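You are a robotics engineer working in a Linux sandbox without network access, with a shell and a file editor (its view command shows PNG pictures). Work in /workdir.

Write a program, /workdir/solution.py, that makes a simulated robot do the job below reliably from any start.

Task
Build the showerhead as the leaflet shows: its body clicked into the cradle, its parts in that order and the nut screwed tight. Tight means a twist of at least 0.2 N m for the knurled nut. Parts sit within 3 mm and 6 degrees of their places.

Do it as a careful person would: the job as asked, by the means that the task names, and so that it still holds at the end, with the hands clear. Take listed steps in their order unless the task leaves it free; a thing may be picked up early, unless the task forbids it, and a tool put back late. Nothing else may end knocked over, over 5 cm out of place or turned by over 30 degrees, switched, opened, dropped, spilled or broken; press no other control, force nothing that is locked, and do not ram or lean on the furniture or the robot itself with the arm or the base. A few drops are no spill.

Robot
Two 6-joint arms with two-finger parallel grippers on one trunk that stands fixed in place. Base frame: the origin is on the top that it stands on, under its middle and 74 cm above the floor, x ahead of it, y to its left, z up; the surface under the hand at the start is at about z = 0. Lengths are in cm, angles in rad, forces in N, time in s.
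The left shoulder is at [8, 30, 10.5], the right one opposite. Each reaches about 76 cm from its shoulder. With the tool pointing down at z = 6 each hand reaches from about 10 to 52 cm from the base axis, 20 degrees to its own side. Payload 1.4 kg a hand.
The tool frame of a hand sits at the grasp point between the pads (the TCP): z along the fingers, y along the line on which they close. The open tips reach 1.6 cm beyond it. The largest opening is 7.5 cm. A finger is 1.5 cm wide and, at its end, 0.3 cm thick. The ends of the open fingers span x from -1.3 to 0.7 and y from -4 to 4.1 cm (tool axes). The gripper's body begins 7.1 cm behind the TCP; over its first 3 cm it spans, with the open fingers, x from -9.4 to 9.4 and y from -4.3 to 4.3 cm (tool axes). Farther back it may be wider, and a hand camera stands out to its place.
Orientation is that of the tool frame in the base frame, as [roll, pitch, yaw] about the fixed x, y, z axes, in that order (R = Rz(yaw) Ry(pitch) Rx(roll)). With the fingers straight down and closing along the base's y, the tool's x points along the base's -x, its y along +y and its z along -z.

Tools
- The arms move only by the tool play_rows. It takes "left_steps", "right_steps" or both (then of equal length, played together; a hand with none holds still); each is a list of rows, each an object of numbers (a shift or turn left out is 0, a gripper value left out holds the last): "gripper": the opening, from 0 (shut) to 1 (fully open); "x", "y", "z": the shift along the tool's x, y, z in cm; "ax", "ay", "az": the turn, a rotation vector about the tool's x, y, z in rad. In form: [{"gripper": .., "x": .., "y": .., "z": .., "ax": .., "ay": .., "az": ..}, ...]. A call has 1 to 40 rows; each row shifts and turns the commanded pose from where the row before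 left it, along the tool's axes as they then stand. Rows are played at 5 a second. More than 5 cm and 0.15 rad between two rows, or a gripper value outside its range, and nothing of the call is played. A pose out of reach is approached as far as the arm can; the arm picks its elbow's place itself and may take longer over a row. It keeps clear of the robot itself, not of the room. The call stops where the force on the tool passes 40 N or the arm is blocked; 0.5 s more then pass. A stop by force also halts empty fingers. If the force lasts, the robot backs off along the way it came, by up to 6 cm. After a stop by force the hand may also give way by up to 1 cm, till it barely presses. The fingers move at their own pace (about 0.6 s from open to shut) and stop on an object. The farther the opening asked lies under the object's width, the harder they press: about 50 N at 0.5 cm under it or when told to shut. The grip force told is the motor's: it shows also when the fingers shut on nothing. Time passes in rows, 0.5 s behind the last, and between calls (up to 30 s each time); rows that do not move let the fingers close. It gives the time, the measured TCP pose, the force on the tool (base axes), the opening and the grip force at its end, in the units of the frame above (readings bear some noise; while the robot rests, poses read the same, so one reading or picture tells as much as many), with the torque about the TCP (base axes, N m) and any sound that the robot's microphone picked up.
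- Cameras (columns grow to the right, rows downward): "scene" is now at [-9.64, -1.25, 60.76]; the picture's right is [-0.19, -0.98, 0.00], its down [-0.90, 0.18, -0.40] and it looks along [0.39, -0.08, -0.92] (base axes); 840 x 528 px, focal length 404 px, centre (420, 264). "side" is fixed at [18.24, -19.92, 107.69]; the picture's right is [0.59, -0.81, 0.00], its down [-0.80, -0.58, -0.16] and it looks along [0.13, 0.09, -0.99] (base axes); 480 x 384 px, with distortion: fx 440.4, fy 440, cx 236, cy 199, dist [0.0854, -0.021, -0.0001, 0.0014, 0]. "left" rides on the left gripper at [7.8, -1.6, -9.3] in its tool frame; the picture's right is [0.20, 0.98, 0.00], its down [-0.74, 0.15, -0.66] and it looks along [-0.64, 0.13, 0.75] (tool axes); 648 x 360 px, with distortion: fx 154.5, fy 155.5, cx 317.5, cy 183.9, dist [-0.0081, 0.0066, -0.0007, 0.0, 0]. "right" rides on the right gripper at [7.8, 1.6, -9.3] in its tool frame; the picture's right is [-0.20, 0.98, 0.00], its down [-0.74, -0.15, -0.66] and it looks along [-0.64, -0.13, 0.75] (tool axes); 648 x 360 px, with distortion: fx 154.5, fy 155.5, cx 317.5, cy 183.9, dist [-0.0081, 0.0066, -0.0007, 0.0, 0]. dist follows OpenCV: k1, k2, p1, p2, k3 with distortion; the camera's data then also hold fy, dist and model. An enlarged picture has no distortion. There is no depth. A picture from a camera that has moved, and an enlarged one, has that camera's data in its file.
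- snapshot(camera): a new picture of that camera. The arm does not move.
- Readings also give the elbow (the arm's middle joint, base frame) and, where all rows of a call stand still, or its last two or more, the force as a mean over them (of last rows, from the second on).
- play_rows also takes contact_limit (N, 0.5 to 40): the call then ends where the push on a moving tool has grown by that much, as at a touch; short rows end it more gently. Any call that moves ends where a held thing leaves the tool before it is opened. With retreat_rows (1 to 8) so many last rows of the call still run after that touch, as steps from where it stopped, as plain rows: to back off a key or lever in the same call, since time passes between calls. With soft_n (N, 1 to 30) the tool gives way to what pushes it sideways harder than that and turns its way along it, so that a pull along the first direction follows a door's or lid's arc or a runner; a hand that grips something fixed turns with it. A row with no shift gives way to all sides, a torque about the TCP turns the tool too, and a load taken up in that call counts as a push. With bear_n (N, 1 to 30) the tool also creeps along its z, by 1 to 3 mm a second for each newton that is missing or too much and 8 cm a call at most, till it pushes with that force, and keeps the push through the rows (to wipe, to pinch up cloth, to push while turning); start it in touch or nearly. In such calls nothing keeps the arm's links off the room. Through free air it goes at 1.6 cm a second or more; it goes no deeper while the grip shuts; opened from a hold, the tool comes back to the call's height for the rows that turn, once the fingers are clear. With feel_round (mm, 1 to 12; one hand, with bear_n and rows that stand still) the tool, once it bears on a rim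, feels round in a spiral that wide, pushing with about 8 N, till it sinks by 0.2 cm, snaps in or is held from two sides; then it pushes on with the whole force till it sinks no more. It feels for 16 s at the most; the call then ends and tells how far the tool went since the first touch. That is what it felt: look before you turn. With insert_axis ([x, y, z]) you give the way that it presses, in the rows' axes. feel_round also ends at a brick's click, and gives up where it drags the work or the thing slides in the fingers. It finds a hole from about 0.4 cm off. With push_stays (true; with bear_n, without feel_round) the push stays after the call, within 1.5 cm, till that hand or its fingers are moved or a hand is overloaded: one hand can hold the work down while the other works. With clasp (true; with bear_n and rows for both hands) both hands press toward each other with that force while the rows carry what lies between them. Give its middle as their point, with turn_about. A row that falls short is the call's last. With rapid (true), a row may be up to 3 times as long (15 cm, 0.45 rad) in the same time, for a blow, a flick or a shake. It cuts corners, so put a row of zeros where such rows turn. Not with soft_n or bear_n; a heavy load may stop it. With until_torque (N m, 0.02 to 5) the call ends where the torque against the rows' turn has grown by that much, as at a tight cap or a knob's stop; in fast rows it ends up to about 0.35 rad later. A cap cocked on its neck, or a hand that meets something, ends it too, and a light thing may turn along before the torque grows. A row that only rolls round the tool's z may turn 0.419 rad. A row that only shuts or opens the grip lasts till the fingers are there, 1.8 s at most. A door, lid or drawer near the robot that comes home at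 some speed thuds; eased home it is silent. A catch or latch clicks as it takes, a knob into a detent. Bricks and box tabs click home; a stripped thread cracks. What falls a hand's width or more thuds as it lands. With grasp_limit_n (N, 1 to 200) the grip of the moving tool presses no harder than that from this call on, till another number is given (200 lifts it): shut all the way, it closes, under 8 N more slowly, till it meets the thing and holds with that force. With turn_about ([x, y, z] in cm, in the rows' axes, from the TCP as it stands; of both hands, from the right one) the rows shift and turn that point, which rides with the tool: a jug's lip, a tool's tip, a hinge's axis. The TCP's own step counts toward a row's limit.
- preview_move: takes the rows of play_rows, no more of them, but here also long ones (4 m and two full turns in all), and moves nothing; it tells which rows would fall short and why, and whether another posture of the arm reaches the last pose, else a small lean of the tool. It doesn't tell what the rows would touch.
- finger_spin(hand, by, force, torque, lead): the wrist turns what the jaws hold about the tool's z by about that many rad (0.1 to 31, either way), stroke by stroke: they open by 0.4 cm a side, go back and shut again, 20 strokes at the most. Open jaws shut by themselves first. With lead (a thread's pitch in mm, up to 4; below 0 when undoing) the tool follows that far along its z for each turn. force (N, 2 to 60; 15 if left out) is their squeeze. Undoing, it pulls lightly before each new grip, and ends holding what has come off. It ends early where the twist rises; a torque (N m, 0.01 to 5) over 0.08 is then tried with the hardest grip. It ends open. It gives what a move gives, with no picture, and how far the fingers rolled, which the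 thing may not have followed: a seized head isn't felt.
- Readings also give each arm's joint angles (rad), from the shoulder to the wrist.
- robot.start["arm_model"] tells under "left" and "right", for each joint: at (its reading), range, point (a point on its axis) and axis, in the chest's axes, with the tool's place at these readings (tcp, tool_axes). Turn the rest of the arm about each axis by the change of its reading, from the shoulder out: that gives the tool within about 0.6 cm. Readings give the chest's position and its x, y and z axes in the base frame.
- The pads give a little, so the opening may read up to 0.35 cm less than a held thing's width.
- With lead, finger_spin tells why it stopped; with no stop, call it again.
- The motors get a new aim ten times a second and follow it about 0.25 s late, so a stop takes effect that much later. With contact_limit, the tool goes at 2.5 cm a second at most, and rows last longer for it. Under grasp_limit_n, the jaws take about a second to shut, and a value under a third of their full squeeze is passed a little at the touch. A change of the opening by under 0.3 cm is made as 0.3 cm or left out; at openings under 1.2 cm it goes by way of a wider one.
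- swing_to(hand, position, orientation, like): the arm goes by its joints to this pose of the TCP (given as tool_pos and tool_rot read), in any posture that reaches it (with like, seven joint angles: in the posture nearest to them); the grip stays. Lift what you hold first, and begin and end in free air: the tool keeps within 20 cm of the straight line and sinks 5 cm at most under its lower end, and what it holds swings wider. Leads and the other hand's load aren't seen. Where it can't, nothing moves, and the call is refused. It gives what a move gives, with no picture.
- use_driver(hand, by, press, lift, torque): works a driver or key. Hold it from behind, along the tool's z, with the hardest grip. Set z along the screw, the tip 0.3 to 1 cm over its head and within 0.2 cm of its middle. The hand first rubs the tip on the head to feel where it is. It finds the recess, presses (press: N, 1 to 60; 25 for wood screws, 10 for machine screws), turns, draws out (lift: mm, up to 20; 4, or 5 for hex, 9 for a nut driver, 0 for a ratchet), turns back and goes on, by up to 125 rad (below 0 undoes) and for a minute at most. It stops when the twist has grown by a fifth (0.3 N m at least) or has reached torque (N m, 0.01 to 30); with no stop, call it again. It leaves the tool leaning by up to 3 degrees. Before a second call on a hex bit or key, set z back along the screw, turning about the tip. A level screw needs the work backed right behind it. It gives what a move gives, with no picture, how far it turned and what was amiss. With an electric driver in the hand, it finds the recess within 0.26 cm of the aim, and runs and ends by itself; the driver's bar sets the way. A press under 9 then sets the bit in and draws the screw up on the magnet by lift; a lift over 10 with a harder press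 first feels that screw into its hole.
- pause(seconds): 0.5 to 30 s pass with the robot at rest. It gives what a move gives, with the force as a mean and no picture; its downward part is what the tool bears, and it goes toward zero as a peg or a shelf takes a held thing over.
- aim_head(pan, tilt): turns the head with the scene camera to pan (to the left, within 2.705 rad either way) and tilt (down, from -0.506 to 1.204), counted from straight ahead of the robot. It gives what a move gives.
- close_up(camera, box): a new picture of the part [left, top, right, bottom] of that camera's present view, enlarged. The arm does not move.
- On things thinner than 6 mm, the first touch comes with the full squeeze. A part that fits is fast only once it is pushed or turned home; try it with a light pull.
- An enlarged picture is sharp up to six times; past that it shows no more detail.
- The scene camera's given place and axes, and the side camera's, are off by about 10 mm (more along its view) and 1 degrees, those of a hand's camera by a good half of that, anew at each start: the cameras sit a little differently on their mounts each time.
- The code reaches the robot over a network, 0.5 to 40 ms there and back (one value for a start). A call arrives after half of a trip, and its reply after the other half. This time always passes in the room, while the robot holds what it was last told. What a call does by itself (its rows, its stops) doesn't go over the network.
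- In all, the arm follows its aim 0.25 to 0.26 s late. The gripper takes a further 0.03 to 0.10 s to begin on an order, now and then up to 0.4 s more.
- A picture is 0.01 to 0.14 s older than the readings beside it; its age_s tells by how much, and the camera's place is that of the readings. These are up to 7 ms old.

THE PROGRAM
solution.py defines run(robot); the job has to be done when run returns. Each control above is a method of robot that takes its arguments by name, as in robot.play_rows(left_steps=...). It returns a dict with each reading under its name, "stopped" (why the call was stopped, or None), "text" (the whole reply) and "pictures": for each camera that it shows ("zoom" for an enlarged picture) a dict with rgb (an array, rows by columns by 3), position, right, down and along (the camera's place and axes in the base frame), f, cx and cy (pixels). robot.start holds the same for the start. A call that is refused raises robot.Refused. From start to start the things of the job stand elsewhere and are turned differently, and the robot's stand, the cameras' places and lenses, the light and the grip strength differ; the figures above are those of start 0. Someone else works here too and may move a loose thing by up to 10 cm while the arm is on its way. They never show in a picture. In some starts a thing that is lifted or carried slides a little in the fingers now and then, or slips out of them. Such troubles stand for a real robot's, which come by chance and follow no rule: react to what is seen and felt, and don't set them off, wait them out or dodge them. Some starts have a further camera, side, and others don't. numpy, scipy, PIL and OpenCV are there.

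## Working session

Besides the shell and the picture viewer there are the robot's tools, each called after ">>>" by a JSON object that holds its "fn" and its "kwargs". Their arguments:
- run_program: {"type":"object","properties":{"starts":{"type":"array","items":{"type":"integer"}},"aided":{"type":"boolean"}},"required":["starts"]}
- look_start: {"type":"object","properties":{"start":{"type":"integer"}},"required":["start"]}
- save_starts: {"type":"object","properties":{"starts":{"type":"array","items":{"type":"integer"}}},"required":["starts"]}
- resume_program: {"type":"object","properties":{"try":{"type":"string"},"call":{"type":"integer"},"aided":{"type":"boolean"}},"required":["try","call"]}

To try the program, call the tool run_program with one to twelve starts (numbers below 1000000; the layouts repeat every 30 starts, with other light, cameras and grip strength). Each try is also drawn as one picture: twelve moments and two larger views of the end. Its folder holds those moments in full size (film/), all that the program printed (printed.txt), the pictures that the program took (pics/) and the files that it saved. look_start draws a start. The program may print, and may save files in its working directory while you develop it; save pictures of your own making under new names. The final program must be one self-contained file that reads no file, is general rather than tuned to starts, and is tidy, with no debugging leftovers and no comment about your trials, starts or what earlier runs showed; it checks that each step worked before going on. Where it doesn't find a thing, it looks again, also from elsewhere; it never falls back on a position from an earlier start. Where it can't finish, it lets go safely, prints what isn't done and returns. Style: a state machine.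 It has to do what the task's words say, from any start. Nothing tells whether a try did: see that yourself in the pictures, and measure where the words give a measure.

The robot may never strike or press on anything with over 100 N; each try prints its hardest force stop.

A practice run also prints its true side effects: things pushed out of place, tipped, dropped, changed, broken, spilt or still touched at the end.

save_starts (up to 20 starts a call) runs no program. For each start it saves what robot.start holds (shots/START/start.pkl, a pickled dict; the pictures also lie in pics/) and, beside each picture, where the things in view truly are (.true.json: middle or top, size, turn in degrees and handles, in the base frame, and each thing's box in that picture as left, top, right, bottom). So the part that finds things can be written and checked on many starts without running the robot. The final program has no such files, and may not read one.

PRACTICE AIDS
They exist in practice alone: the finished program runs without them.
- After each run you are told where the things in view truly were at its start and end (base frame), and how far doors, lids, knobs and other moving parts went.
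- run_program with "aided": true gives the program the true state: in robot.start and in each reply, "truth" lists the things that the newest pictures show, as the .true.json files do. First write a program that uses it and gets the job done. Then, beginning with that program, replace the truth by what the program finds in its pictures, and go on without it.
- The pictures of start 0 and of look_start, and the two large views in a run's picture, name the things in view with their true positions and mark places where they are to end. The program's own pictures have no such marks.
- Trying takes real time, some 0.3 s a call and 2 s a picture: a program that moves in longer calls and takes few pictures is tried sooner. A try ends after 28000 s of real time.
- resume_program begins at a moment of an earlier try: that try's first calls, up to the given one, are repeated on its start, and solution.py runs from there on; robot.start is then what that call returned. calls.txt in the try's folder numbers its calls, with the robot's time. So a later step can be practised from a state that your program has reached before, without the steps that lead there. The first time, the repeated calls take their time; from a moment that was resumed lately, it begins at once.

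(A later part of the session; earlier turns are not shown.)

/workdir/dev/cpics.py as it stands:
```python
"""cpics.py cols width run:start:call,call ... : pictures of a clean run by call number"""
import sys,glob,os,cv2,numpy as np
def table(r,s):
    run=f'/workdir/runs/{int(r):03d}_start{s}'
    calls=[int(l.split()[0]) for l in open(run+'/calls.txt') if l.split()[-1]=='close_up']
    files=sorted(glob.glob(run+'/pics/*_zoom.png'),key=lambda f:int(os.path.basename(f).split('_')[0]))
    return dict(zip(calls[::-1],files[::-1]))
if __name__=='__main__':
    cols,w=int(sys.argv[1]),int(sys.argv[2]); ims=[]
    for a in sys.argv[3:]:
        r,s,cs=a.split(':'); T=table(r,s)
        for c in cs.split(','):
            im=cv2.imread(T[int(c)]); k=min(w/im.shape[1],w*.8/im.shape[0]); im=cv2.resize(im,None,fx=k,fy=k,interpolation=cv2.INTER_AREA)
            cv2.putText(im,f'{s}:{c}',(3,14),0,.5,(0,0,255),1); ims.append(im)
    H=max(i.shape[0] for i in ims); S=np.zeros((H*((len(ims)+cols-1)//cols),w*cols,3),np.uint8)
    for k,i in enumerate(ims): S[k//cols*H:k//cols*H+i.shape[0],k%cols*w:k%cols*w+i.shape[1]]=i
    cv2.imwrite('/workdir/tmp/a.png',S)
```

View /workdir/runs/041_start215/film.png

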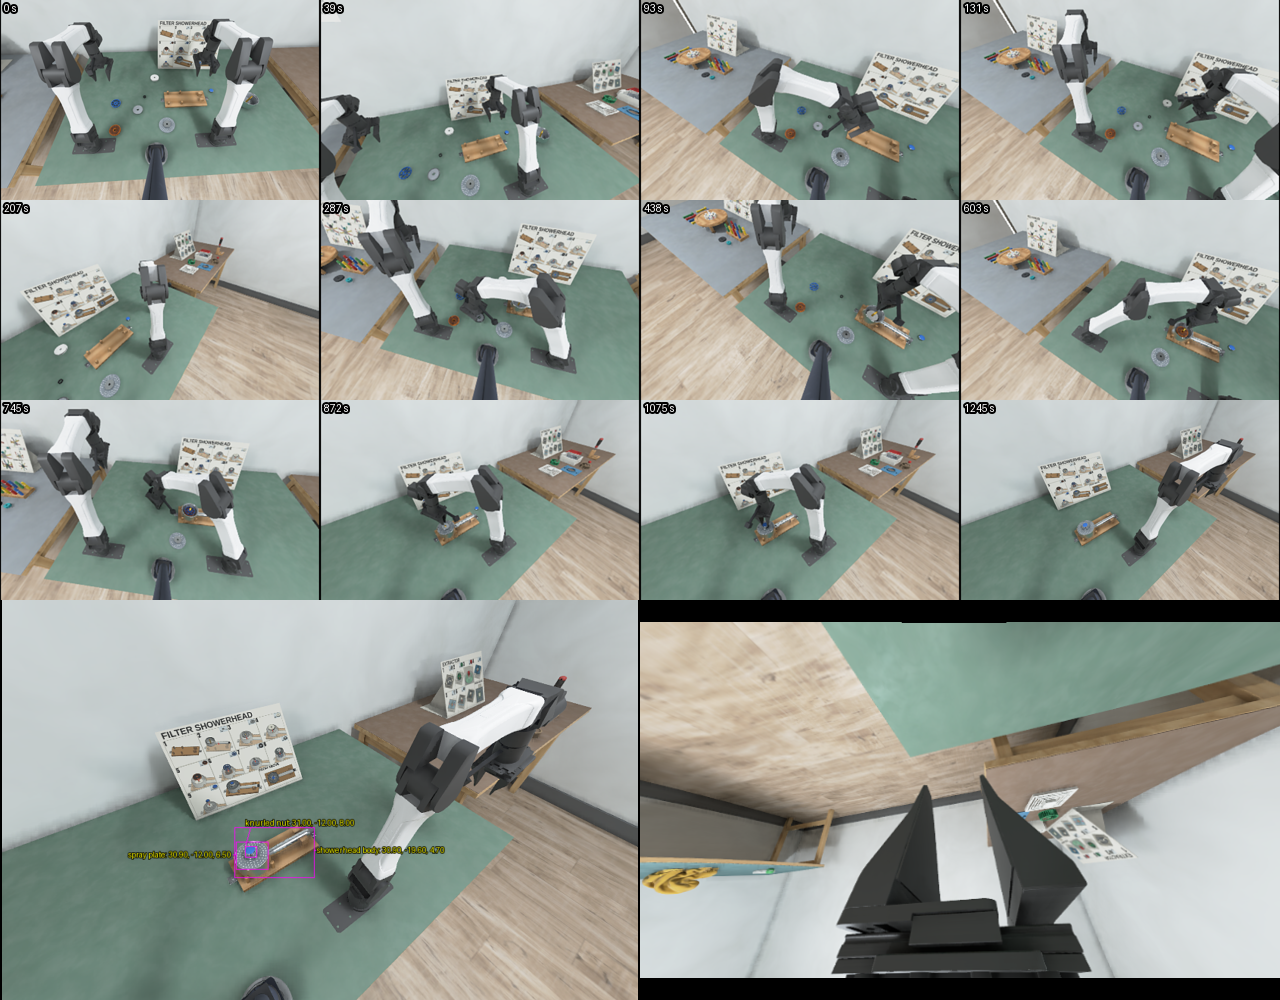

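```bash
cd /workdir; python dev/cpics.py 3 420 41:215:419,420,421,448,449,450,479,484,490; grep -n "def examine" -A30 solution.py; grep -n "def relocate" -A26 solution.py
```

```text
1329:    def examine(self, camera, part, guess):
1330-        """A close look at what may be a part: how sure it is, and the part's pose."""
1331-        view = self.mask(camera.look_round(guess, part.radius + 2.5, part.height), part)
1332-        score, T = view.spot(part, guess[:2, 3], 1.5, z=guess[2, 3], count=1, ground=self.ground(part))[0]
1333-        T = T @ flat(0, 0, heading(guess))
1334-        fit = (view.fit_aslant(part, [guess, T]) if part is self.fallen
1335-               else view.fit(part, T, [0.5, 0.5, 0.15, 0.005, 0.005, 0], 0.7))
1336-        T = fit.pose
1337-        if part in (STRAINER, FILTER) and (view.marks(T) > self.MESH) != (part is STRAINER):
1338-            score = 0.0
1339-        return np.sqrt(score) * fit.share, T
1340-
1341-    def aim_handle(self, camera, T, span):
1342-        """The body's pose with its handle's direction found within span of the guess."""
1343-        ends = ring(21.0, 2.0, 60)[abs(wrap(np.arange(60) * PI / 30)) < span + 0.2]
1344-        view = camera.look(apply(T, np.r_[ring(BODY.radius), ends]))
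1345-        turn, score = view.handle_yaw(T, np.arange(-span, span, 0.01))
1346-        return score, T @ flat(0, 0, turn)
1347-
1348-    def scan(self, camera, parts, centre, reach):
1349-        """Looks for parts near a place, notes those it finds and gives the view."""
1350-        view = camera.look_round(shift(*centre[:2]), 1.4 * reach + 5, 5.0)
1351-        for part in parts:
1352-            z = 1.0 if part is self.fallen else 0.0
1353-            for score, guess in self.mask(view, part).spot(part, centre, reach, z=z, ground=self.ground(part)):
1354-                if score > 0.2:
1355-                    sureness, T = self.examine(camera, part, guess)
1356-                    if sureness > 0.55 and part is BODY:
1357-                        sureness, T = self.aim_handle(camera, T, PI)
1358-                        sureness += 0.2
1359-                    if sureness > 0.55:
1391:    def relocate(self, camera, part, last):
1392-        """Whether a part shows at or near its last place."""
1393-        self.room.places.pop(part, None)
1394-        self.scan(camera, [part], last[:3, 3], 12.0)
1395-        return part in self.room.places
1396-
1397-    def peer(self, camera, part, near):
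1398-        """Looks for a part with a hand camera, first where the head could not see."""
1399-        hidden = cdist(self.cells, np.r_[self.unseen, [near]]).min(1) < 3
1400-        cells = self.cells[(norm(self.cells - near) * np.where(hidden, 0.3, 1)).argsort()]
1401-        for _ in range(12):
1402-            if part in self.room.places or not len(cells):
1403-                break
1404-            lookouts = self.lookouts(camera, cells[0] + ring(8.0))
1405-            ways = norm((lookouts - camera.arm.angles) * LEVERS)
1406-            if len(lookouts) and self.reach(camera.arm, lookouts[ways.argmin()]):
1407-                self.scan(camera, [part], cells[0], 12.0)
1408-            cells = cells[norm(cells - cells[0]) > 11]
1409-        self.park(camera.arm)
1410-
1411-    def locate(self, part, hand_cameras):
1412-        """Whether a loose part is found, near its last place or anywhere. If the last place
1413-        is hidden from the head, it is kept for the hand camera to check."""
1414-        last = self.room.places.get(part)
1415-        if last is not None:
1416-            view = self.mask(self.head.face(last[:3, 3]), part)
1417-            around = np.r_[ring(part.radius + 1), ring(part.radius + 1, part.height)]
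```

View /workdir/tmp/a.png

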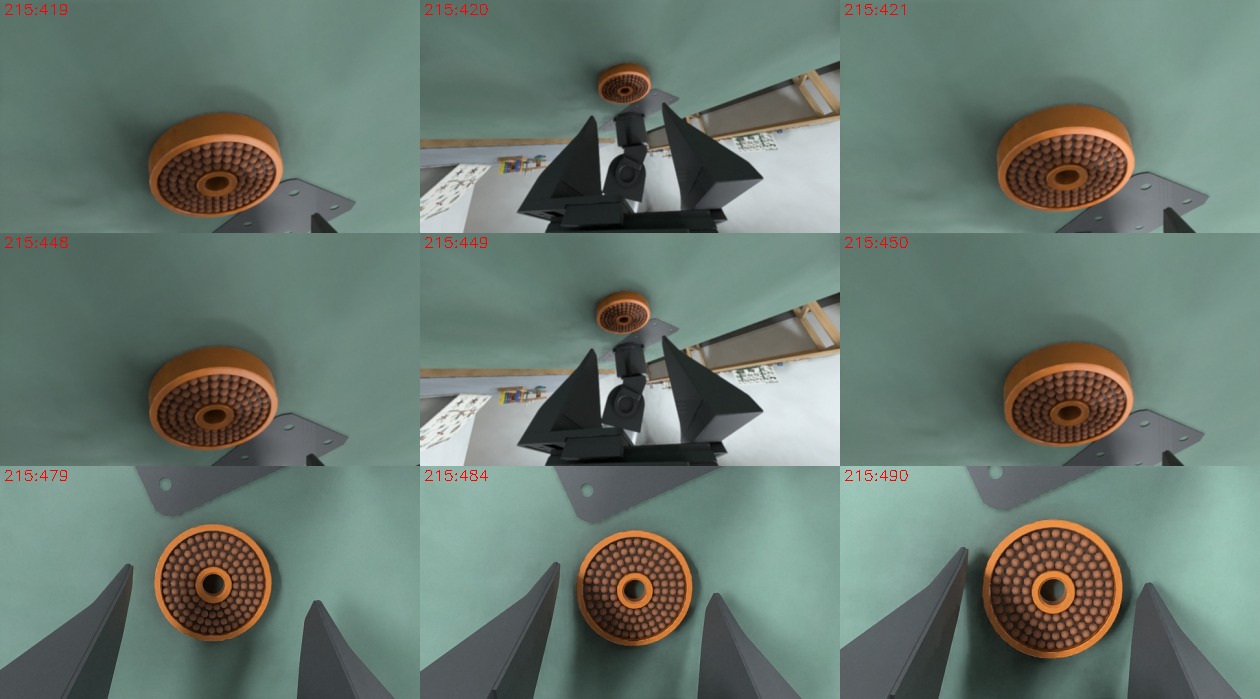

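>>> {"fn": "run_program", "kwargs": {"starts": [210,211,212,213,216,217,218,219,220,221,223,224]}}

```text
start 210: the program ran to its end; ended at 1240 s after 984 calls; force stops 0; side effects: none; picture: runs/042_start210/film.png
truly, at the start (base frame, cm): mesh strainer middle [6.7, 13.9, 0.4], turned -21.0 degrees; pleated filter middle [14.6, -16.9, 0.5], turned 162.0 degrees; bead cartridge middle [45.4, -5.6, 0.5], turned 143.0 degrees; spray rotor middle [-8.8, -6.6, 0.4], turned -126.0 degrees; spindle seal middle [13.3, 5.4, 0.4], turned 75.0 degrees; spray plate middle [40.0, 7.5, 0.8], turned 65.0 degrees; showerhead body middle [49.1, -35.4, 3.5], turned -100.0 degrees; knurled nut middle [32.3, 13.0, 0.7], turned -42.0 degrees; showerhead leaflet middle [56.0, 17.1, 13.3], turned -44.0 degrees
truly, at the end (base frame, cm): mesh strainer middle [23.3, -0.7, 2.3], turned -32.0 degrees; pleated filter middle [23.3, -0.8, 3.2], turned -108.0 degrees; bead cartridge middle [23.3, -0.7, 4.2], turned 166.0 degrees; spray rotor middle [23.3, -0.7, 5.1], turned 78.0 degrees; spindle seal middle [23.3, -0.7, 5.9], turned 18.0 degrees; spray plate middle [23.4, -0.8, 6.5], turned 43.0 degrees; showerhead body middle [28.8, -6.1, 4.7], turned -45.0 degrees; knurled nut middle [23.3, -0.7, 8.0], turned -47.0 degrees; showerhead leaflet middle [56.0, 17.1, 13.3], turned -44.0 degrees
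rotor, pick: the right arm fell short
the showerhead is built

start 211: the program ran to its end; ended at 1114 s after 958 calls; force stops 0; side effects: none; picture: runs/042_start211/film.png
truly, at the start (base frame, cm): mesh strainer middle [6.5, 16.2, 0.4], turned -173.0 degrees; pleated filter middle [54.2, 22.1, 0.5], turned -55.0 degrees; bead cartridge middle [15.3, -0.2, 0.5], turned -121.0 degrees; spray rotor middle [48.8, 32.8, 0.4], turned 5.0 degrees; spindle seal middle [22.6, 4.3, 0.4], turned 35.0 degrees; spray plate middle [46.2, 10.9, 0.8], turned -170.0 degrees; showerhead body middle [39.4, -31.3, 3.5], turned -145.0 degrees; knurled nut middle [41.8, -4.7, 0.7], turned 174.0 degrees; showerhead leaflet middle [65.5, -6.9, 13.3], turned -88.0 degrees
truly, at the end (base frame, cm): mesh strainer middle [31.0, 8.0, 2.3], turned 131.0 degrees; pleated filter middle [31.0, 8.0, 3.2], turned -89.0 degrees; bead cartridge middle [31.0, 8.0, 4.2], turned -87.0 degrees; spray rotor middle [31.1, 8.0, 5.1], turned -28.0 degrees; spindle seal middle [31.0, 8.0, 5.9], turned 98.0 degrees; spray plate middle [31.0, 8.1, 6.5], turned -170.0 degrees; showerhead body middle [31.0, 0.4, 4.7], turned -90.0 degrees; knurled nut middle [31.0, 8.0, 8.0], turned -153.0 degrees
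the showerhead is built

start 212: the program ran to its end; ended at 1142 s after 970 calls; force stops 0; side effects: none; picture: runs/042_start212/film.png
truly, at the start (base frame, cm): mesh strainer middle [28.1, 12.9, 0.4], turned -67.0 degrees; pleated filter middle [43.1, 5.0, 0.5], turned 30.0 degrees; bead cartridge middle [45.2, -3.8, 0.5], turned -8.0 degrees; spray rotor middle [20.1, 23.6, 0.4], turned -4.0 degrees; spindle seal middle [19.4, 16.2, 0.4], turned -2.0 degrees; spray plate middle [14.5, -16.0, 0.8], turned 54.0 degrees; showerhead body middle [35.3, -38.2, 3.5], turned -8.0 degrees; knurled nut middle [44.8, -15.6, 0.7], turned -46.0 degrees; showerhead leaflet middle [64.8, -16.4, 13.3], turned -88.0 degrees
truly, at the end (base frame, cm): mesh strainer middle [31.0, -12.0, 2.3], turned -90.0 degrees; pleated filter middle [31.0, -12.0, 3.2], turned 18.0 degrees; bead cartridge middle [31.0, -12.0, 4.2], turned 15.0 degrees; spray rotor middle [31.0, -12.0, 5.1], turned -83.0 degrees; spindle seal middle [31.0, -12.0, 5.9], turned -38.0 degrees; spray plate middle [31.0, -12.0, 6.5], turned 77.0 degrees; showerhead body middle [31.0, -19.6, 4.7], turned -90.0 degrees; knurled nut middle [31.0, -12.0, 8.0], turned -32.0 degrees
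the showerhead is built

start 213: the program ran to its end; ended at 1125 s after 956 calls; force stops 0; side effects: none; picture: runs/042_start213/film.png
truly, at the start (base frame, cm): mesh strainer middle [20.0, 25.2, 0.4], turned 119.0 degrees; pleated filter middle [43.3, -13.3, 0.5], turned 13.0 degrees; bead cartridge middle [12.7, 2.9, 0.5], turned -149.0 degrees; spray rotor middle [38.7, 6.7, 0.4], turned -124.0 degrees; spindle seal middle [30.5, 6.3, 0.4], turned -78.0 degrees; spray plate middle [41.0, -23.6, 0.8], turned -175.0 degrees; showerhead body middle [22.8, -41.4, 3.5], turned 125.0 degrees; knurled nut middle [13.6, -22.3, 0.7], turned 50.0 degrees; showerhead leaflet middle [62.2, -21.8, 13.3], turned -89.0 degrees
truly, at the end (base frame, cm): mesh strainer middle [26.0, -7.0, 2.3], turned -70.0 degrees; pleated filter middle [26.0, -7.0, 3.2], turned 35.0 degrees; bead cartridge middle [26.0, -7.0, 4.2], turned -172.0 degrees; spray rotor middle [26.1, -7.0, 5.1], turned -147.0 degrees; spindle seal middle [26.0, -7.0, 5.9], turned -90.0 degrees; spray plate middle [26.0, -7.1, 6.5], turned -142.0 degrees; showerhead body middle [26.0, -14.6, 4.7], turned -90.0 degrees; knurled nut middle [26.0, -7.0, 8.0], turned 40.0 degrees
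the showerhead is built

start 216: the program ran to its end; ended at 1120 s after 965 calls; force stops 0; side effects: none; picture: runs/042_start216/film.png
truly, at the start (base frame, cm): mesh strainer middle [38.7, 11.7, 0.4], turned 162.0 degrees; pleated filter middle [40.9, 28.8, 0.5], turned 157.0 degrees; bead cartridge middle [16.9, 3.6, 0.5], turned 81.0 degrees; spray rotor middle [18.0, 21.3, 0.4], turned -111.0 degrees; spindle seal middle [33.2, 25.1, 0.4], turned 57.0 degrees; spray plate middle [45.4, 0.4, 0.8], turned 16.0 degrees; showerhead body middle [42.3, -29.9, 3.5], turned 83.0 degrees; knurled nut middle [16.0, -20.7, 0.7], turned -134.0 degrees; showerhead leaflet middle [64.3, -12.1, 13.3], turned -88.0 degrees
truly, at the end (base frame, cm): mesh strainer middle [31.0, 3.0, 2.3], turned 105.0 degrees; pleated filter middle [31.0, 3.1, 3.2], turned 124.0 degrees; bead cartridge middle [31.0, 3.0, 4.2], turned 103.0 degrees; spray rotor middle [31.1, 3.0, 5.1], turned -167.0 degrees; spindle seal middle [31.0, 3.0, 5.9], turned 24.0 degrees; spray plate middle [31.0, 3.0, 6.5], turned 4.0 degrees; showerhead body middle [31.0, -4.6, 4.7], turned -90.0 degrees; knurled nut middle [31.0, 3.0, 8.0], turned -53.0 degrees
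the showerhead is built

start 217: the program ran to its end; ended at 1233 s after 1016 calls; force stops 0; side effects: none; picture: runs/042_start217/film.png
truly, at the start (base frame, cm): mesh strainer middle [18.0, 15.2, 0.4], turned -164.0 degrees; pleated filter middle [17.6, 6.2, 0.5], turned -3.0 degrees; bead cartridge middle [50.5, 22.6, 0.5], turned 173.0 degrees; spray rotor middle [16.1, -13.7, 0.4], turned 153.0 degrees; spindle seal middle [28.5, 34.7, 0.4], turned -60.0 degrees; spray plate middle [43.4, -10.0, 0.8], turned 121.0 degrees; showerhead body middle [27.9, -41.9, 3.5], turned 55.0 degrees; knurled nut middle [38.3, 7.3, 0.7], turned -170.0 degrees; showerhead leaflet middle [61.2, -14.5, 13.3], turned -92.0 degrees
truly, at the end (base frame, cm): mesh strainer middle [31.0, -2.0, 2.3], turned 162.0 degrees; pleated filter middle [31.0, -2.0, 3.2], turned 43.0 degrees; bead cartridge middle [31.0, -2.0, 4.2], turned 139.0 degrees; spray rotor middle [31.0, -2.0, 5.1], turned 175.0 degrees; spindle seal middle [30.9, -2.0, 5.9], turned -151.0 degrees; spray plate middle [31.0, -2.0, 6.5], turned 132.0 degrees; showerhead body middle [31.0, -9.6, 4.7], turned -90.0 degrees; knurled nut middle [31.0, -2.0, 8.0], turned 139.0 degrees
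seal, pick: stopped in row 2 (left hand): the held thing left the tool; the commanded pose is now the measured one
the showerhead is built

start 218: the program ran to its end; ended at 1087 s after 952 calls; force stops 0; side effects: none; picture: runs/042_start218/film.png
truly, at the start (base frame, cm): mesh strainer middle [16.2, 15.0, 0.4], turned 60.0 degrees; pleated filter middle [18.8, -14.9, 0.5], turned 151.0 degrees; bead cartridge middle [12.2, -7.3, 0.5], turned -77.0 degrees; spray rotor middle [24.5, 8.8, 0.4], turned -163.0 degrees; spindle seal middle [34.5, -1.6, 0.4], turned -178.0 degrees; spray plate middle [31.4, -30.4, 0.8], turned -137.0 degrees; showerhead body middle [52.1, -46.2, 3.5], turned 38.0 degrees; knurled nut middle [58.8, -29.7, 0.7], turned -94.0 degrees; showerhead leaflet middle [60.7, 0.7, 13.3], turned -56.0 degrees
truly, at the end (base frame, cm): mesh strainer middle [37.5, -14.8, 2.3], turned -20.0 degrees; pleated filter middle [37.4, -14.9, 3.2], turned 161.0 degrees; bead cartridge middle [37.5, -14.8, 4.2], turned -122.0 degrees; spray rotor middle [37.5, -14.8, 5.1], turned 163.0 degrees; spray plate middle [37.4, -14.8, 6.5], turned -114.0 degrees; showerhead body middle [42.8, -20.3, 4.7], turned -45.0 degrees; knurled nut middle [37.5, -14.8, 8.0], turned -53.0 degrees
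the showerhead is built

start 219: the program ran to its end; ended at 1131 s after 962 calls; force stops 0; side effects: none; picture: runs/042_start219/film.png
truly, at the start (base frame, cm): mesh strainer middle [7.8, 9.3, 0.4], turned 108.0 degrees; pleated filter middle [18.6, 6.3, 0.5], turned 90.0 degrees; bead cartridge middle [13.3, -9.9, 0.5], turned 118.0 degrees; spray rotor middle [42.8, 7.5, 0.4], turned -168.0 degrees; spindle seal middle [40.3, -19.9, 0.4], turned 144.0 degrees; spray plate middle [45.0, -4.3, 0.8], turned 96.0 degrees; showerhead body middle [41.9, -45.2, 3.5], turned -109.0 degrees; knurled nut middle [22.5, -20.7, 0.7], turned 173.0 degrees; showerhead leaflet middle [66.2, -18.2, 13.3], turned -94.0 degrees
truly, at the end (base frame, cm): mesh strainer middle [31.0, -6.9, 2.3], turned 141.0 degrees; pleated filter middle [31.0, -7.0, 3.2], turned 67.0 degrees; bead cartridge middle [31.0, -7.0, 4.2], turned 118.0 degrees; spray rotor middle [31.1, -7.0, 5.1], turned 169.0 degrees; spindle seal middle [30.9, -7.0, 5.9], turned 167.0 degrees; spray plate middle [31.0, -7.0, 6.5], turned 108.0 degrees; showerhead body middle [31.0, -14.6, 4.7], turned -90.0 degrees; knurled nut middle [31.0, -7.0, 8.0], turned -111.0 degrees
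the showerhead is built

start 220: the program ran to its end; ended at 1081 s after 930 calls; force stops 0; side effects: none; picture: runs/042_start220/film.png
truly, at the start (base frame, cm): mesh strainer middle [11.7, 9.4, 0.4], turned -175.0 degrees; pleated filter middle [38.1, 31.5, 0.5], turned 163.0 degrees; bead cartridge middle [27.9, 28.0, 0.5], turned -64.0 degrees; spray rotor middle [28.0, 37.1, 0.4], turned -76.0 degrees; spindle seal middle [41.7, 25.1, 0.4], turned -149.0 degrees; spray plate middle [48.3, 13.2, 0.8], turned -14.0 degrees; showerhead body middle [34.0, -23.3, 3.5], turned -162.0 degrees; knurled nut middle [40.2, 4.4, 0.7], turned -146.0 degrees; showerhead leaflet middle [67.2, 8.1, 13.3], turned -85.0 degrees
truly, at the end (base frame, cm): mesh strainer middle [31.0, 8.0, 2.3], turned -176.0 degrees; pleated filter middle [31.0, 8.0, 3.2], turned 95.0 degrees; bead cartridge middle [31.0, 8.0, 4.2], turned -120.0 degrees; spray rotor middle [31.0, 8.0, 5.1], turned -144.0 degrees; spindle seal middle [31.0, 8.0, 5.9], turned -177.0 degrees; spray plate middle [31.0, 8.1, 6.5], turned -25.0 degrees; showerhead body middle [31.0, 0.4, 4.7], turned -90.0 degrees; knurled nut middle [31.0, 8.0, 8.0], turned -178.0 degrees
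the showerhead is built

start 221: the program ran to its end; ended at 1114 s after 945 calls; force stops 0; side effects: none; picture: runs/042_start221/film.png
truly, at the start (base frame, cm): mesh strainer middle [49.6, 38.0, 0.4], turned 140.0 degrees; pleated filter middle [24.0, 29.1, 0.5], turned -158.0 degrees; bead cartridge middle [43.6, 24.0, 0.5], turned -11.0 degrees; spray rotor middle [19.6, 49.1, 0.4], turned 41.0 degrees; spindle seal middle [43.1, 17.7, 0.4], turned 76.0 degrees; spray plate middle [46.7, 1.9, 0.8], turned -164.0 degrees; showerhead body middle [22.6, -13.4, 3.5], turned 25.0 degrees; knurled nut middle [32.0, 38.6, 0.7], turned 26.0 degrees; showerhead leaflet middle [67.2, 5.7, 13.3], turned -88.0 degrees
truly, at the end (base frame, cm): mesh strainer middle [31.0, 18.0, 2.3], turned 107.0 degrees; pleated filter middle [31.0, 18.0, 3.2], turned 144.0 degrees; bead cartridge middle [31.1, 18.0, 4.2], turned -56.0 degrees; spray rotor middle [31.0, 18.0, 5.1], turned -33.0 degrees; spindle seal middle [31.1, 18.0, 6.0], turned 86.0 degrees; spray plate middle [31.0, 18.0, 6.5], turned -153.0 degrees; showerhead body middle [31.0, 10.4, 4.7], turned -90.0 degrees; knurled nut middle [31.0, 18.0, 8.0], turned 1.0 degrees
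the showerhead is built

start 223: the program ran to its end; ended at 1240 s after 1077 calls; force stops 0; side effects: none; picture: runs/042_start223/film.png
truly, at the start (base frame, cm): mesh strainer middle [18.4, -10.4, 0.4], turned 3.0 degrees; pleated filter middle [34.6, -30.0, 0.5], turned 70.0 degrees; bead cartridge middle [17.0, 13.3, 0.5], turned 168.0 degrees; spray rotor middle [51.2, -22.8, 0.4], turned 162.0 degrees; spindle seal middle [25.4, -11.1, 0.4], turned 158.0 degrees; spray plate middle [36.0, 1.8, 0.8], turned 168.0 degrees; showerhead body middle [78.7, -23.8, 3.5], turned -88.0 degrees; knurled nut middle [53.9, 2.7, 0.7], turned 42.0 degrees; showerhead leaflet middle [58.4, 28.0, 13.3], turned 1.0 degrees
truly, at the end (base frame, cm): mesh strainer middle [42.0, -9.0, 2.3], turned -8.0 degrees; pleated filter middle [42.0, -9.0, 3.2], turned 93.0 degrees; bead cartridge middle [42.0, -8.9, 4.2], turned 123.0 degrees; spray rotor middle [42.0, -9.0, 5.1], turned 179.0 degrees; spray plate middle [42.0, -9.0, 6.5], turned 168.0 degrees; showerhead body middle [49.6, -9.0, 4.7], turned 0.0 degrees; knurled nut middle [42.0, -9.0, 8.0], turned 52.0 degrees; showerhead leaflet middle [58.4, 28.0, 13.3], turned 1.0 degrees
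the showerhead is built

start 224: the program ran to its end; ended at 1109 s after 982 calls; force stops 0; side effects: none; picture: runs/042_start224/film.png
truly, at the start (base frame, cm): mesh strainer middle [9.4, 7.4, 0.4], turned 166.0 degrees; pleated filter middle [9.2, -7.2, 0.5], turned -59.0 degrees; bead cartridge middle [19.8, 16.5, 0.5], turned -141.0 degrees; spray rotor middle [18.3, -28.3, 0.4], turned -38.0 degrees; spindle seal middle [50.6, -22.2, 0.4], turned -148.0 degrees; spray plate middle [50.7, -36.3, 0.8], turned 177.0 degrees; showerhead body middle [26.2, -44.3, 3.5], turned 170.0 degrees; knurled nut middle [42.7, -9.2, 0.7], turned 73.0 degrees; showerhead leaflet middle [65.0, -8.4, 13.3], turned -91.0 degrees
truly, at the end (base frame, cm): mesh strainer middle [31.0, -12.0, 2.3], turned -161.0 degrees; pleated filter middle [31.0, -12.0, 3.2], turned -48.0 degrees; bead cartridge middle [30.9, -12.0, 4.2], turned -175.0 degrees; spray rotor middle [31.0, -12.0, 5.1], turned 109.0 degrees; spray plate middle [31.0, -12.0, 6.5], turned -136.0 degrees; showerhead body middle [31.0, -19.6, 4.7], turned -90.0 degrees; knurled nut middle [31.0, -12.0, 8.0], turned 82.0 degrees
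the showerhead is built
```

```bash
cd /workdir; for s in 218 223 224 217; do echo == $s; grep close_up runs/042_start$s/calls.txt | tail -62 | head -42| awk '{printf "%s@%s ",$1,$2}'; echo; done; echo; awk '$2>520 && $2<760' runs/042_start210/calls.txt | grep -v play_rows | awk '{printf "%s@%s:%s ",$1,$2,substr($4,1,5)}' | fold -w 220
```

```text
== 218
483@512.3 484@512.4 494@519.7 498@523.5 502@527.3 506@531.0 508@533.4 513@538.0 514@538.1 519@543.1 520@543.1 524@546.5 525@546.6 527@549.0 538@560.2 552@578.2 553@578.3 554@578.3 564@583.9 568@588.0 572@591.7 575@594.8 577@597.2 582@601.2 583@601.3 588@606.0 589@606.0 595@611.6 596@611.7 599@615.2 610@625.7 625@646.6 627@648.0 628@648.1 629@648.1 639@655.0 642@657.8 648@663.9 652@667.7 654@670.2 660@675.8 661@675.9 
== 223
536@570.9 546@578.0 550@582.0 554@586.0 558@589.6 560@592.0 566@597.1 567@597.1 571@601.0 572@601.0 576@604.4 577@604.5 579@606.9 590@618.3 603@635.8 604@635.9 605@635.9 615@642.2 618@645.1 624@651.4 627@654.4 629@656.8 634@661.2 635@661.2 639@665.0 640@665.0 643@667.3 644@667.4 647@671.4 658@681.7 674@706.1 676@707.3 677@707.4 678@707.4 688@714.2 693@719.1 699@725.4 703@729.1 705@731.5 710@735.8 711@735.9 719@744.4 
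== 224
506@506.3 507@506.3 508@506.4 518@514.1 522@518.1 528@524.4 532@528.2 534@530.6 540@539.4 541@539.5 545@543.3 546@543.4 549@545.7 550@545.8 560@557.2 572@572.0 584@589.0 585@589.1 586@589.1 596@595.6 601@600.6 606@605.5 609@608.7 611@611.0 616@615.5 617@615.6 622@620.6 623@620.6 630@627.4 631@627.5 636@633.8 647@644.6 662@666.7 664@667.9 665@668.0 676@677.4 678@678.9 682@682.8 686@686.5 688@689.0 693@694.1 694@694.2 
== 217
513@589.0 517@592.9 519@595.4 524@599.6 525@599.7 528@602.5 529@602.6 534@607.2 535@607.3 537@609.7 549@622.6 562@643.2 563@643.2 572@649.5 576@653.6 582@659.9 585@663.5 611@697.6 620@707.4 626@713.6 629@717.1 631@719.5 636@723.6 637@723.6 641@727.3 642@727.4 652@737.7 653@737.8 656@741.3 667@752.1 677@768.5 679@770.1 680@770.1 681@770.2 691@776.6 694@779.6 700@785.7 704@789.5 706@791.9 711@796.5 712@796.6 722@807.1 

480@522.0:swing 481@522.0:previ 483@523.7:swing 484@523.7:close 496@542.2:aim_h 497@542.2:close 498@542.3:close 499@542.4:close 501@544.6:swing 502@547.4:previ 503@552.1:previ 505@553.9:swing 506@557.9:previ 507@557.9:pr
evi 508@558.0:previ 509@561.8:previ 513@569.0:swing 516@572.1:pause 517@572.8:swing 518@573.1:previ 521@581.7:swing 522@582.7:aim_h 523@582.8:close 524@582.8:close 525@582.9:close 527@584.7:swing 528@595.4:previ 529@606.
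3:previ 530@606.3:previ 531@616.8:previ 536@644.2:swing 537@644.2:close 540@647.0:close 546@653.2:close 548@656.0:pause 549@656.7:swing 550@656.8:close 552@659.2:close 553@662.0:previ 557@671.0:swing 558@671.0:close 559@
671.1:close 564@676.0:close 565@676.1:close 568@678.5:close 569@678.6:close 571@681.0:close 575@686.3:swing 578@691.0:swing 579@691.0:previ 581@693.3:swing 582@693.3:close 591@707.7:aim_h 592@707.7:close 593@707.8:close 
594@707.9:close 596@709.9:swing 597@710.3:previ 598@710.3:previ 599@710.3:previ 600@710.7:previ 604@716.5:swing 605@716.5:close 608@719.5:close 614@725.7:close 616@728.6:swing 617@728.6:close 619@731.1:close 620@731.9:pr
evi 623@736.1:swing 624@736.1:close 625@736.2:close 629@740.1:close 630@740.2:close 631@740.2:close 632@740.3:close 634@742.7:close 638@747.5:swing 641@751.6:swing 642@751.7:previ 644@753.6:swing 645@753.6:close 
```

View /workdir/runs/042_start210/film.png

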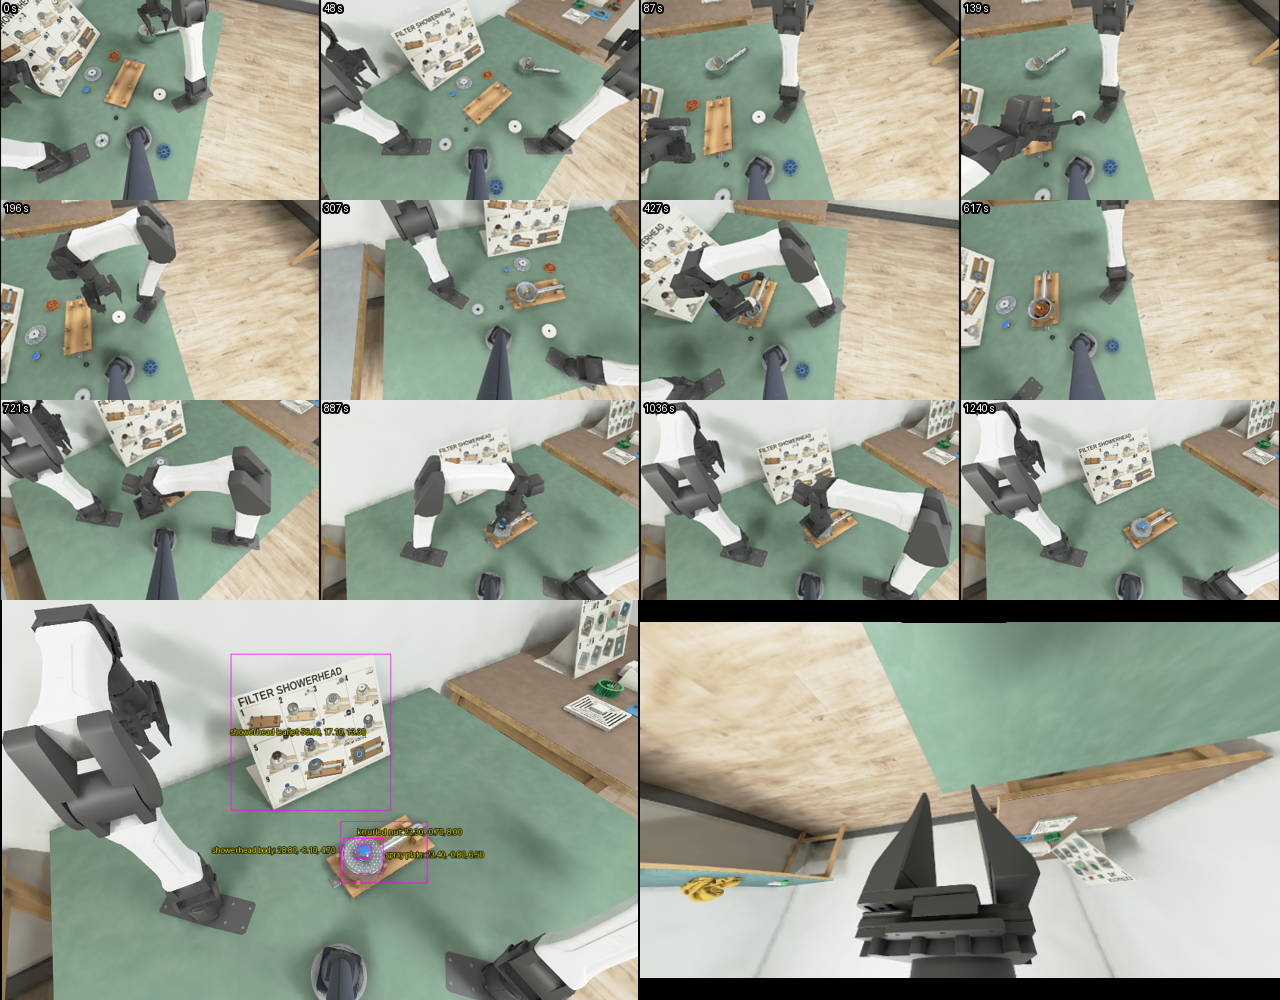

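```bash
cd /workdir; python dev/cpics.py 4 320 42:218:625 42:223:674 42:224:662 42:217:677,572,576,582,585,611,620,626,629; sed -n '583,612p' runs/042_start217/calls.txt | awk '{printf "%s@%s:%s ",$1,$2,substr($4,1,5)}'
```

```text
583@662.7:play_ 584@663.5:swing 585@663.5:close 586@664.9:play_ 587@665.6:swing 588@666.8:play_ 589@668.7:play_ 590@671.1:previ 591@672.0:play_ 592@674.8:play_ 593@675.5:swing 594@678.3:play_ 595@679.4:play_ 596@680.6:play_ 597@681.3:swing 598@683.6:play_ 599@683.8:previ 600@687.6:play_ 601@688.3:swing 602@689.3:play_ 603@690.0:swing 604@690.3:previ 605@690.3:previ 606@690.3:previ 607@690.5:previ 608@695.5:play_ 609@696.9:play_ 610@697.6:swing 611@697.6:close 612@699.4:play_ 
```

View /workdir/tmp/a.png

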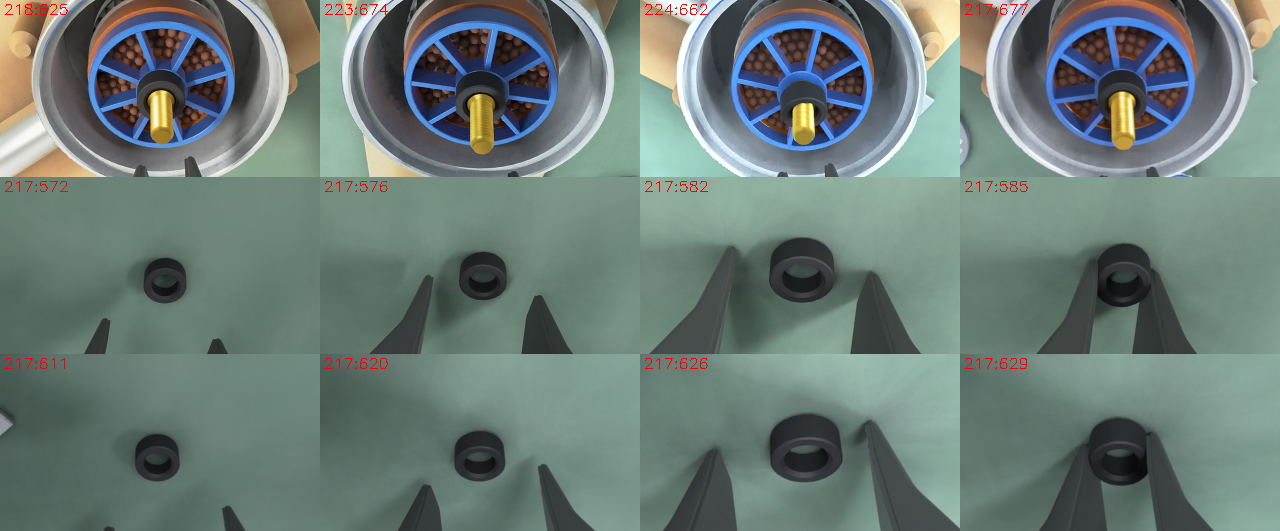

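```bash
cd /workdir; python dev/cpics.py 2 630 42:224:636,647,662 42:223:674; sed -n '630,665p' runs/042_start224/calls.txt | awk '{printf "%s@%s:%s ",$1,$2,substr($4,1,5)}'; echo; sed -n '2005,2046p' solution.py; grep -n "^SEAL\|^ROTOR\|^PLATE" -A3 solution.py
```

```text
630@627.4:close 631@627.5:close 632@628.6:play_ 633@629.8:play_ 634@630.9:play_ 635@633.7:play_ 636@633.8:close 637@635.5:play_ 638@636.6:play_ 639@637.8:play_ 640@638.5:swing 641@640.6:play_ 642@641.8:play_ 643@642.5:swing 644@642.6:previ 645@643.9:play_ 646@644.6:swing 647@644.6:close 648@645.8:play_ 649@646.9:play_ 650@648.0:play_ 651@649.2:play_ 652@651.1:play_ 653@652.6:play_ 654@654.2:play_ 655@655.9:play_ 656@657.8:play_ 657@659.8:play_ 658@661.5:play_ 659@663.2:play_ 660@664.5:play_ 661@666.7:play_ 662@666.7:close 663@667.9:aim_h 664@667.9:close 665@668.0:close 
        height = self.push_down(self.HARDEST_PUSH, lambda _: self.rig.clicked)
        if not self.rig.clicked or height > BODY.seat + 0.5:
            raise Setback("it did not click into the cradle")
        self.room.places[BODY] = self.cradle @ shift(z=BODY.seat)
        self.let_go(2.0, 6.0)
        return self.next_part()

    def on_thread(self):
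        part, hold, arm = self.part, self.hold, self.arm
        if not self.line_up(SPINDLE_TIP + 1.8, SPINDLE_TIP + 0.45):
            return State.SET_DOWN
        arm.line(hold.tool(SPINDLE_TIP - 1.1), 0.25)
        view = self.regard_grip()
        if self.height() > SPINDLE_TIP - 0.4 or part is SEAL and not self.spindle_shows_through(view):
            raise Setback("it did not go onto the spindle")
        heights = np.arange(7.0, part.seat + 0.1, -0.1)
        gaps = self.room.clearance(arm, arm.true_inverse(np.array([hold.tool(z) for z in heights])), part.width + 0.6)
        self.threaded = True
        arm.line(hold.tool(heights[max(np.cumprod(gaps > 0.12).sum() - 1, 0)]), 0.4)
        self.let_go(1.2 if part is SEAL else 0.6, SPINDLE_TIP + 1.5)
        return State.PRESS

    def on_press(self):
        top = self.part.seat + self.part.height
        self.reach_over(self.holds.presser(self.part, self.arm), "press it", PRESS_OPENING, SPINDLE_TIP + 1.5)
        hold, arm = self.hold, self.arm
        arm.settle(hold.tool(SPINDLE_TIP + 0.7), 0.1)
        for z in np.linspace(SPINDLE_TIP, top, 2 + int(SPINDLE_TIP - top))[1:]:
            arm.line(hold.tool(z), 0.4)
            if self.height() > z + 0.45:
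                break
        felt = self.push_down(self.HARDEST_PUSH, lambda height: height < top + 0.1) - top
        arm.relax()
        arm.rise(SPINDLE_TIP + 1.5 - self.height())
        self.threaded = felt > -0.4
        if not self.threaded or felt > 0.3:
            raise Setback(f"its top is {felt:+.1f} cm off its place")
        if self.part is SEAL and not self.seal_rings_spindle():
            self.threaded = self.visits[SEAL, State.PRESS] < 3  # it is looked at again before it counts as lost
            raise Setback("it does not show round the spindle")
        return self.next_part()

348:ROTOR = Part("rotor", "blue", disc(2.82, 0.82), 2.8, 0.8, 4.7, 5.6, 0.68, 25)
349:SEAL = Part("seal", "dark", disc(0.91, 0.81), 0.9, 0.8, 5.5, 1.8, 0.68, 10)
350:PLATE = Part("plate", "grey", ((4.22, 0.22), (4.39, 0.35), (4.39, 0.4), (4.18, 0.49)), 4.35, 1.6, 5.7, 3.8, 1.35, 25)
351-NUT = Part("nut", "bluish", ((1.27, 1.13), (1.27, 1.29), (1.16, 1.36)), 1.4, 1.45, 7.3, 2.8, 1.05, 200)
352-STEPS = (BODY, STRAINER, FILTER, CARTRIDGE, ROTOR, SEAL, PLATE, NUT)
353-
```

View /workdir/tmp/a.png

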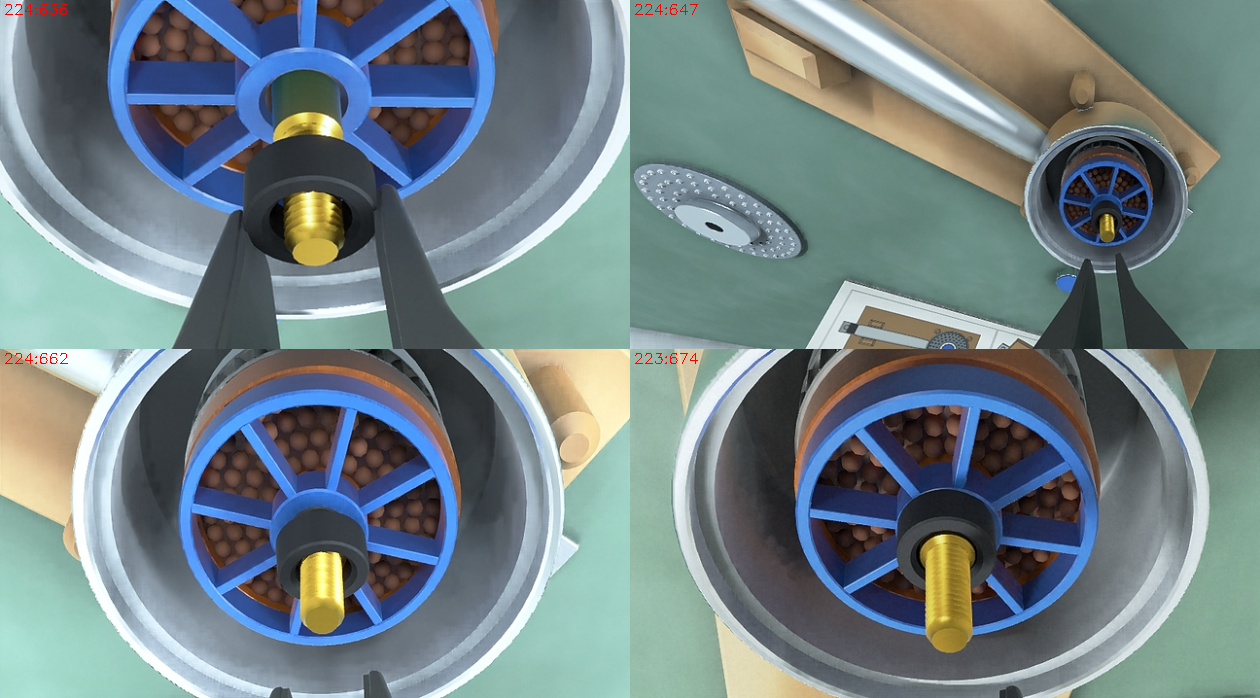

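```bash
cd /workdir; cp solution.py tmp/solution_final_041.py; md5sum solution.py; tail -32 runs/042_start224/calls.txt | awk '{printf "%s@%s:%s ",$1,$2,substr($4,1,5)}'; echo; awk '$1>=690 && $1<=770' runs/042_start224/calls.txt | grep -v play_rows | awk '{printf "%s@%s:%s ",$1,$2,substr($4,1,5)}'
cat > solution.py <<'E'
def show(tag, r):
    for t in r.get("truth", []) or []:
        print(tag, t)

def run(robot):
    show("start", robot.start)
    for cam in ("right", "left", "scene"):
        r = robot.snapshot(camera=cam)
        for t in r.get("truth", []) or []:
            if any(k in str(t.get("name", t)) for k in ("seal", "rotor", "plate")):
                print(cam, t)
E
```

```text
cf5c9cc242610034a469945cb443c4b6  solution.py
951@1067.0:play_ 952@1068.3:play_ 953@1069.7:play_ 954@1070.8:play_ 955@1071.9:play_ 956@1072.7:swing 957@1078.4:play_ 958@1079.5:play_ 959@1080.7:play_ 960@1081.8:play_ 961@1082.8:pause 962@1083.5:swing 963@1084.9:play_ 964@1086.2:play_ 965@1087.5:play_ 966@1088.9:play_ 967@1090.2:play_ 968@1091.5:play_ 969@1092.8:play_ 970@1094.2:play_ 971@1095.3:play_ 972@1096.6:play_ 973@1097.8:play_ 974@1098.9:play_ 975@1099.6:swing 976@1101.3:play_ 977@1101.4:previ 978@1102.3:play_ 979@1103.1:swing 980@1103.1:previ 981@1108.5:play_ 982@1109.2:swing 
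692@694.1:swing 693@694.1:close 694@694.2:close 698@697.9:close 699@698.0:close 701@699.2:close 702@699.2:close 707@705.0:close 711@709.6:swing 714@714.0:swing 715@714.1:previ 717@716.3:swing 718@716.4:close 730@733.9:aim_h 731@733.9:close 732@734.0:close 734@735.9:swing 735@736.3:previ 736@736.4:previ 737@736.4:previ 738@736.8:previ 742@741.5:swing 743@741.5:close 746@744.2:close 752@750.5:close 754@752.7:pause 755@753.4:swing 756@753.5:close 758@755.9:close 759@756.2:previ 762@759.8:swing 763@759.8:close 764@759.9:close 769@764.8:close 770@764.9:close 
```

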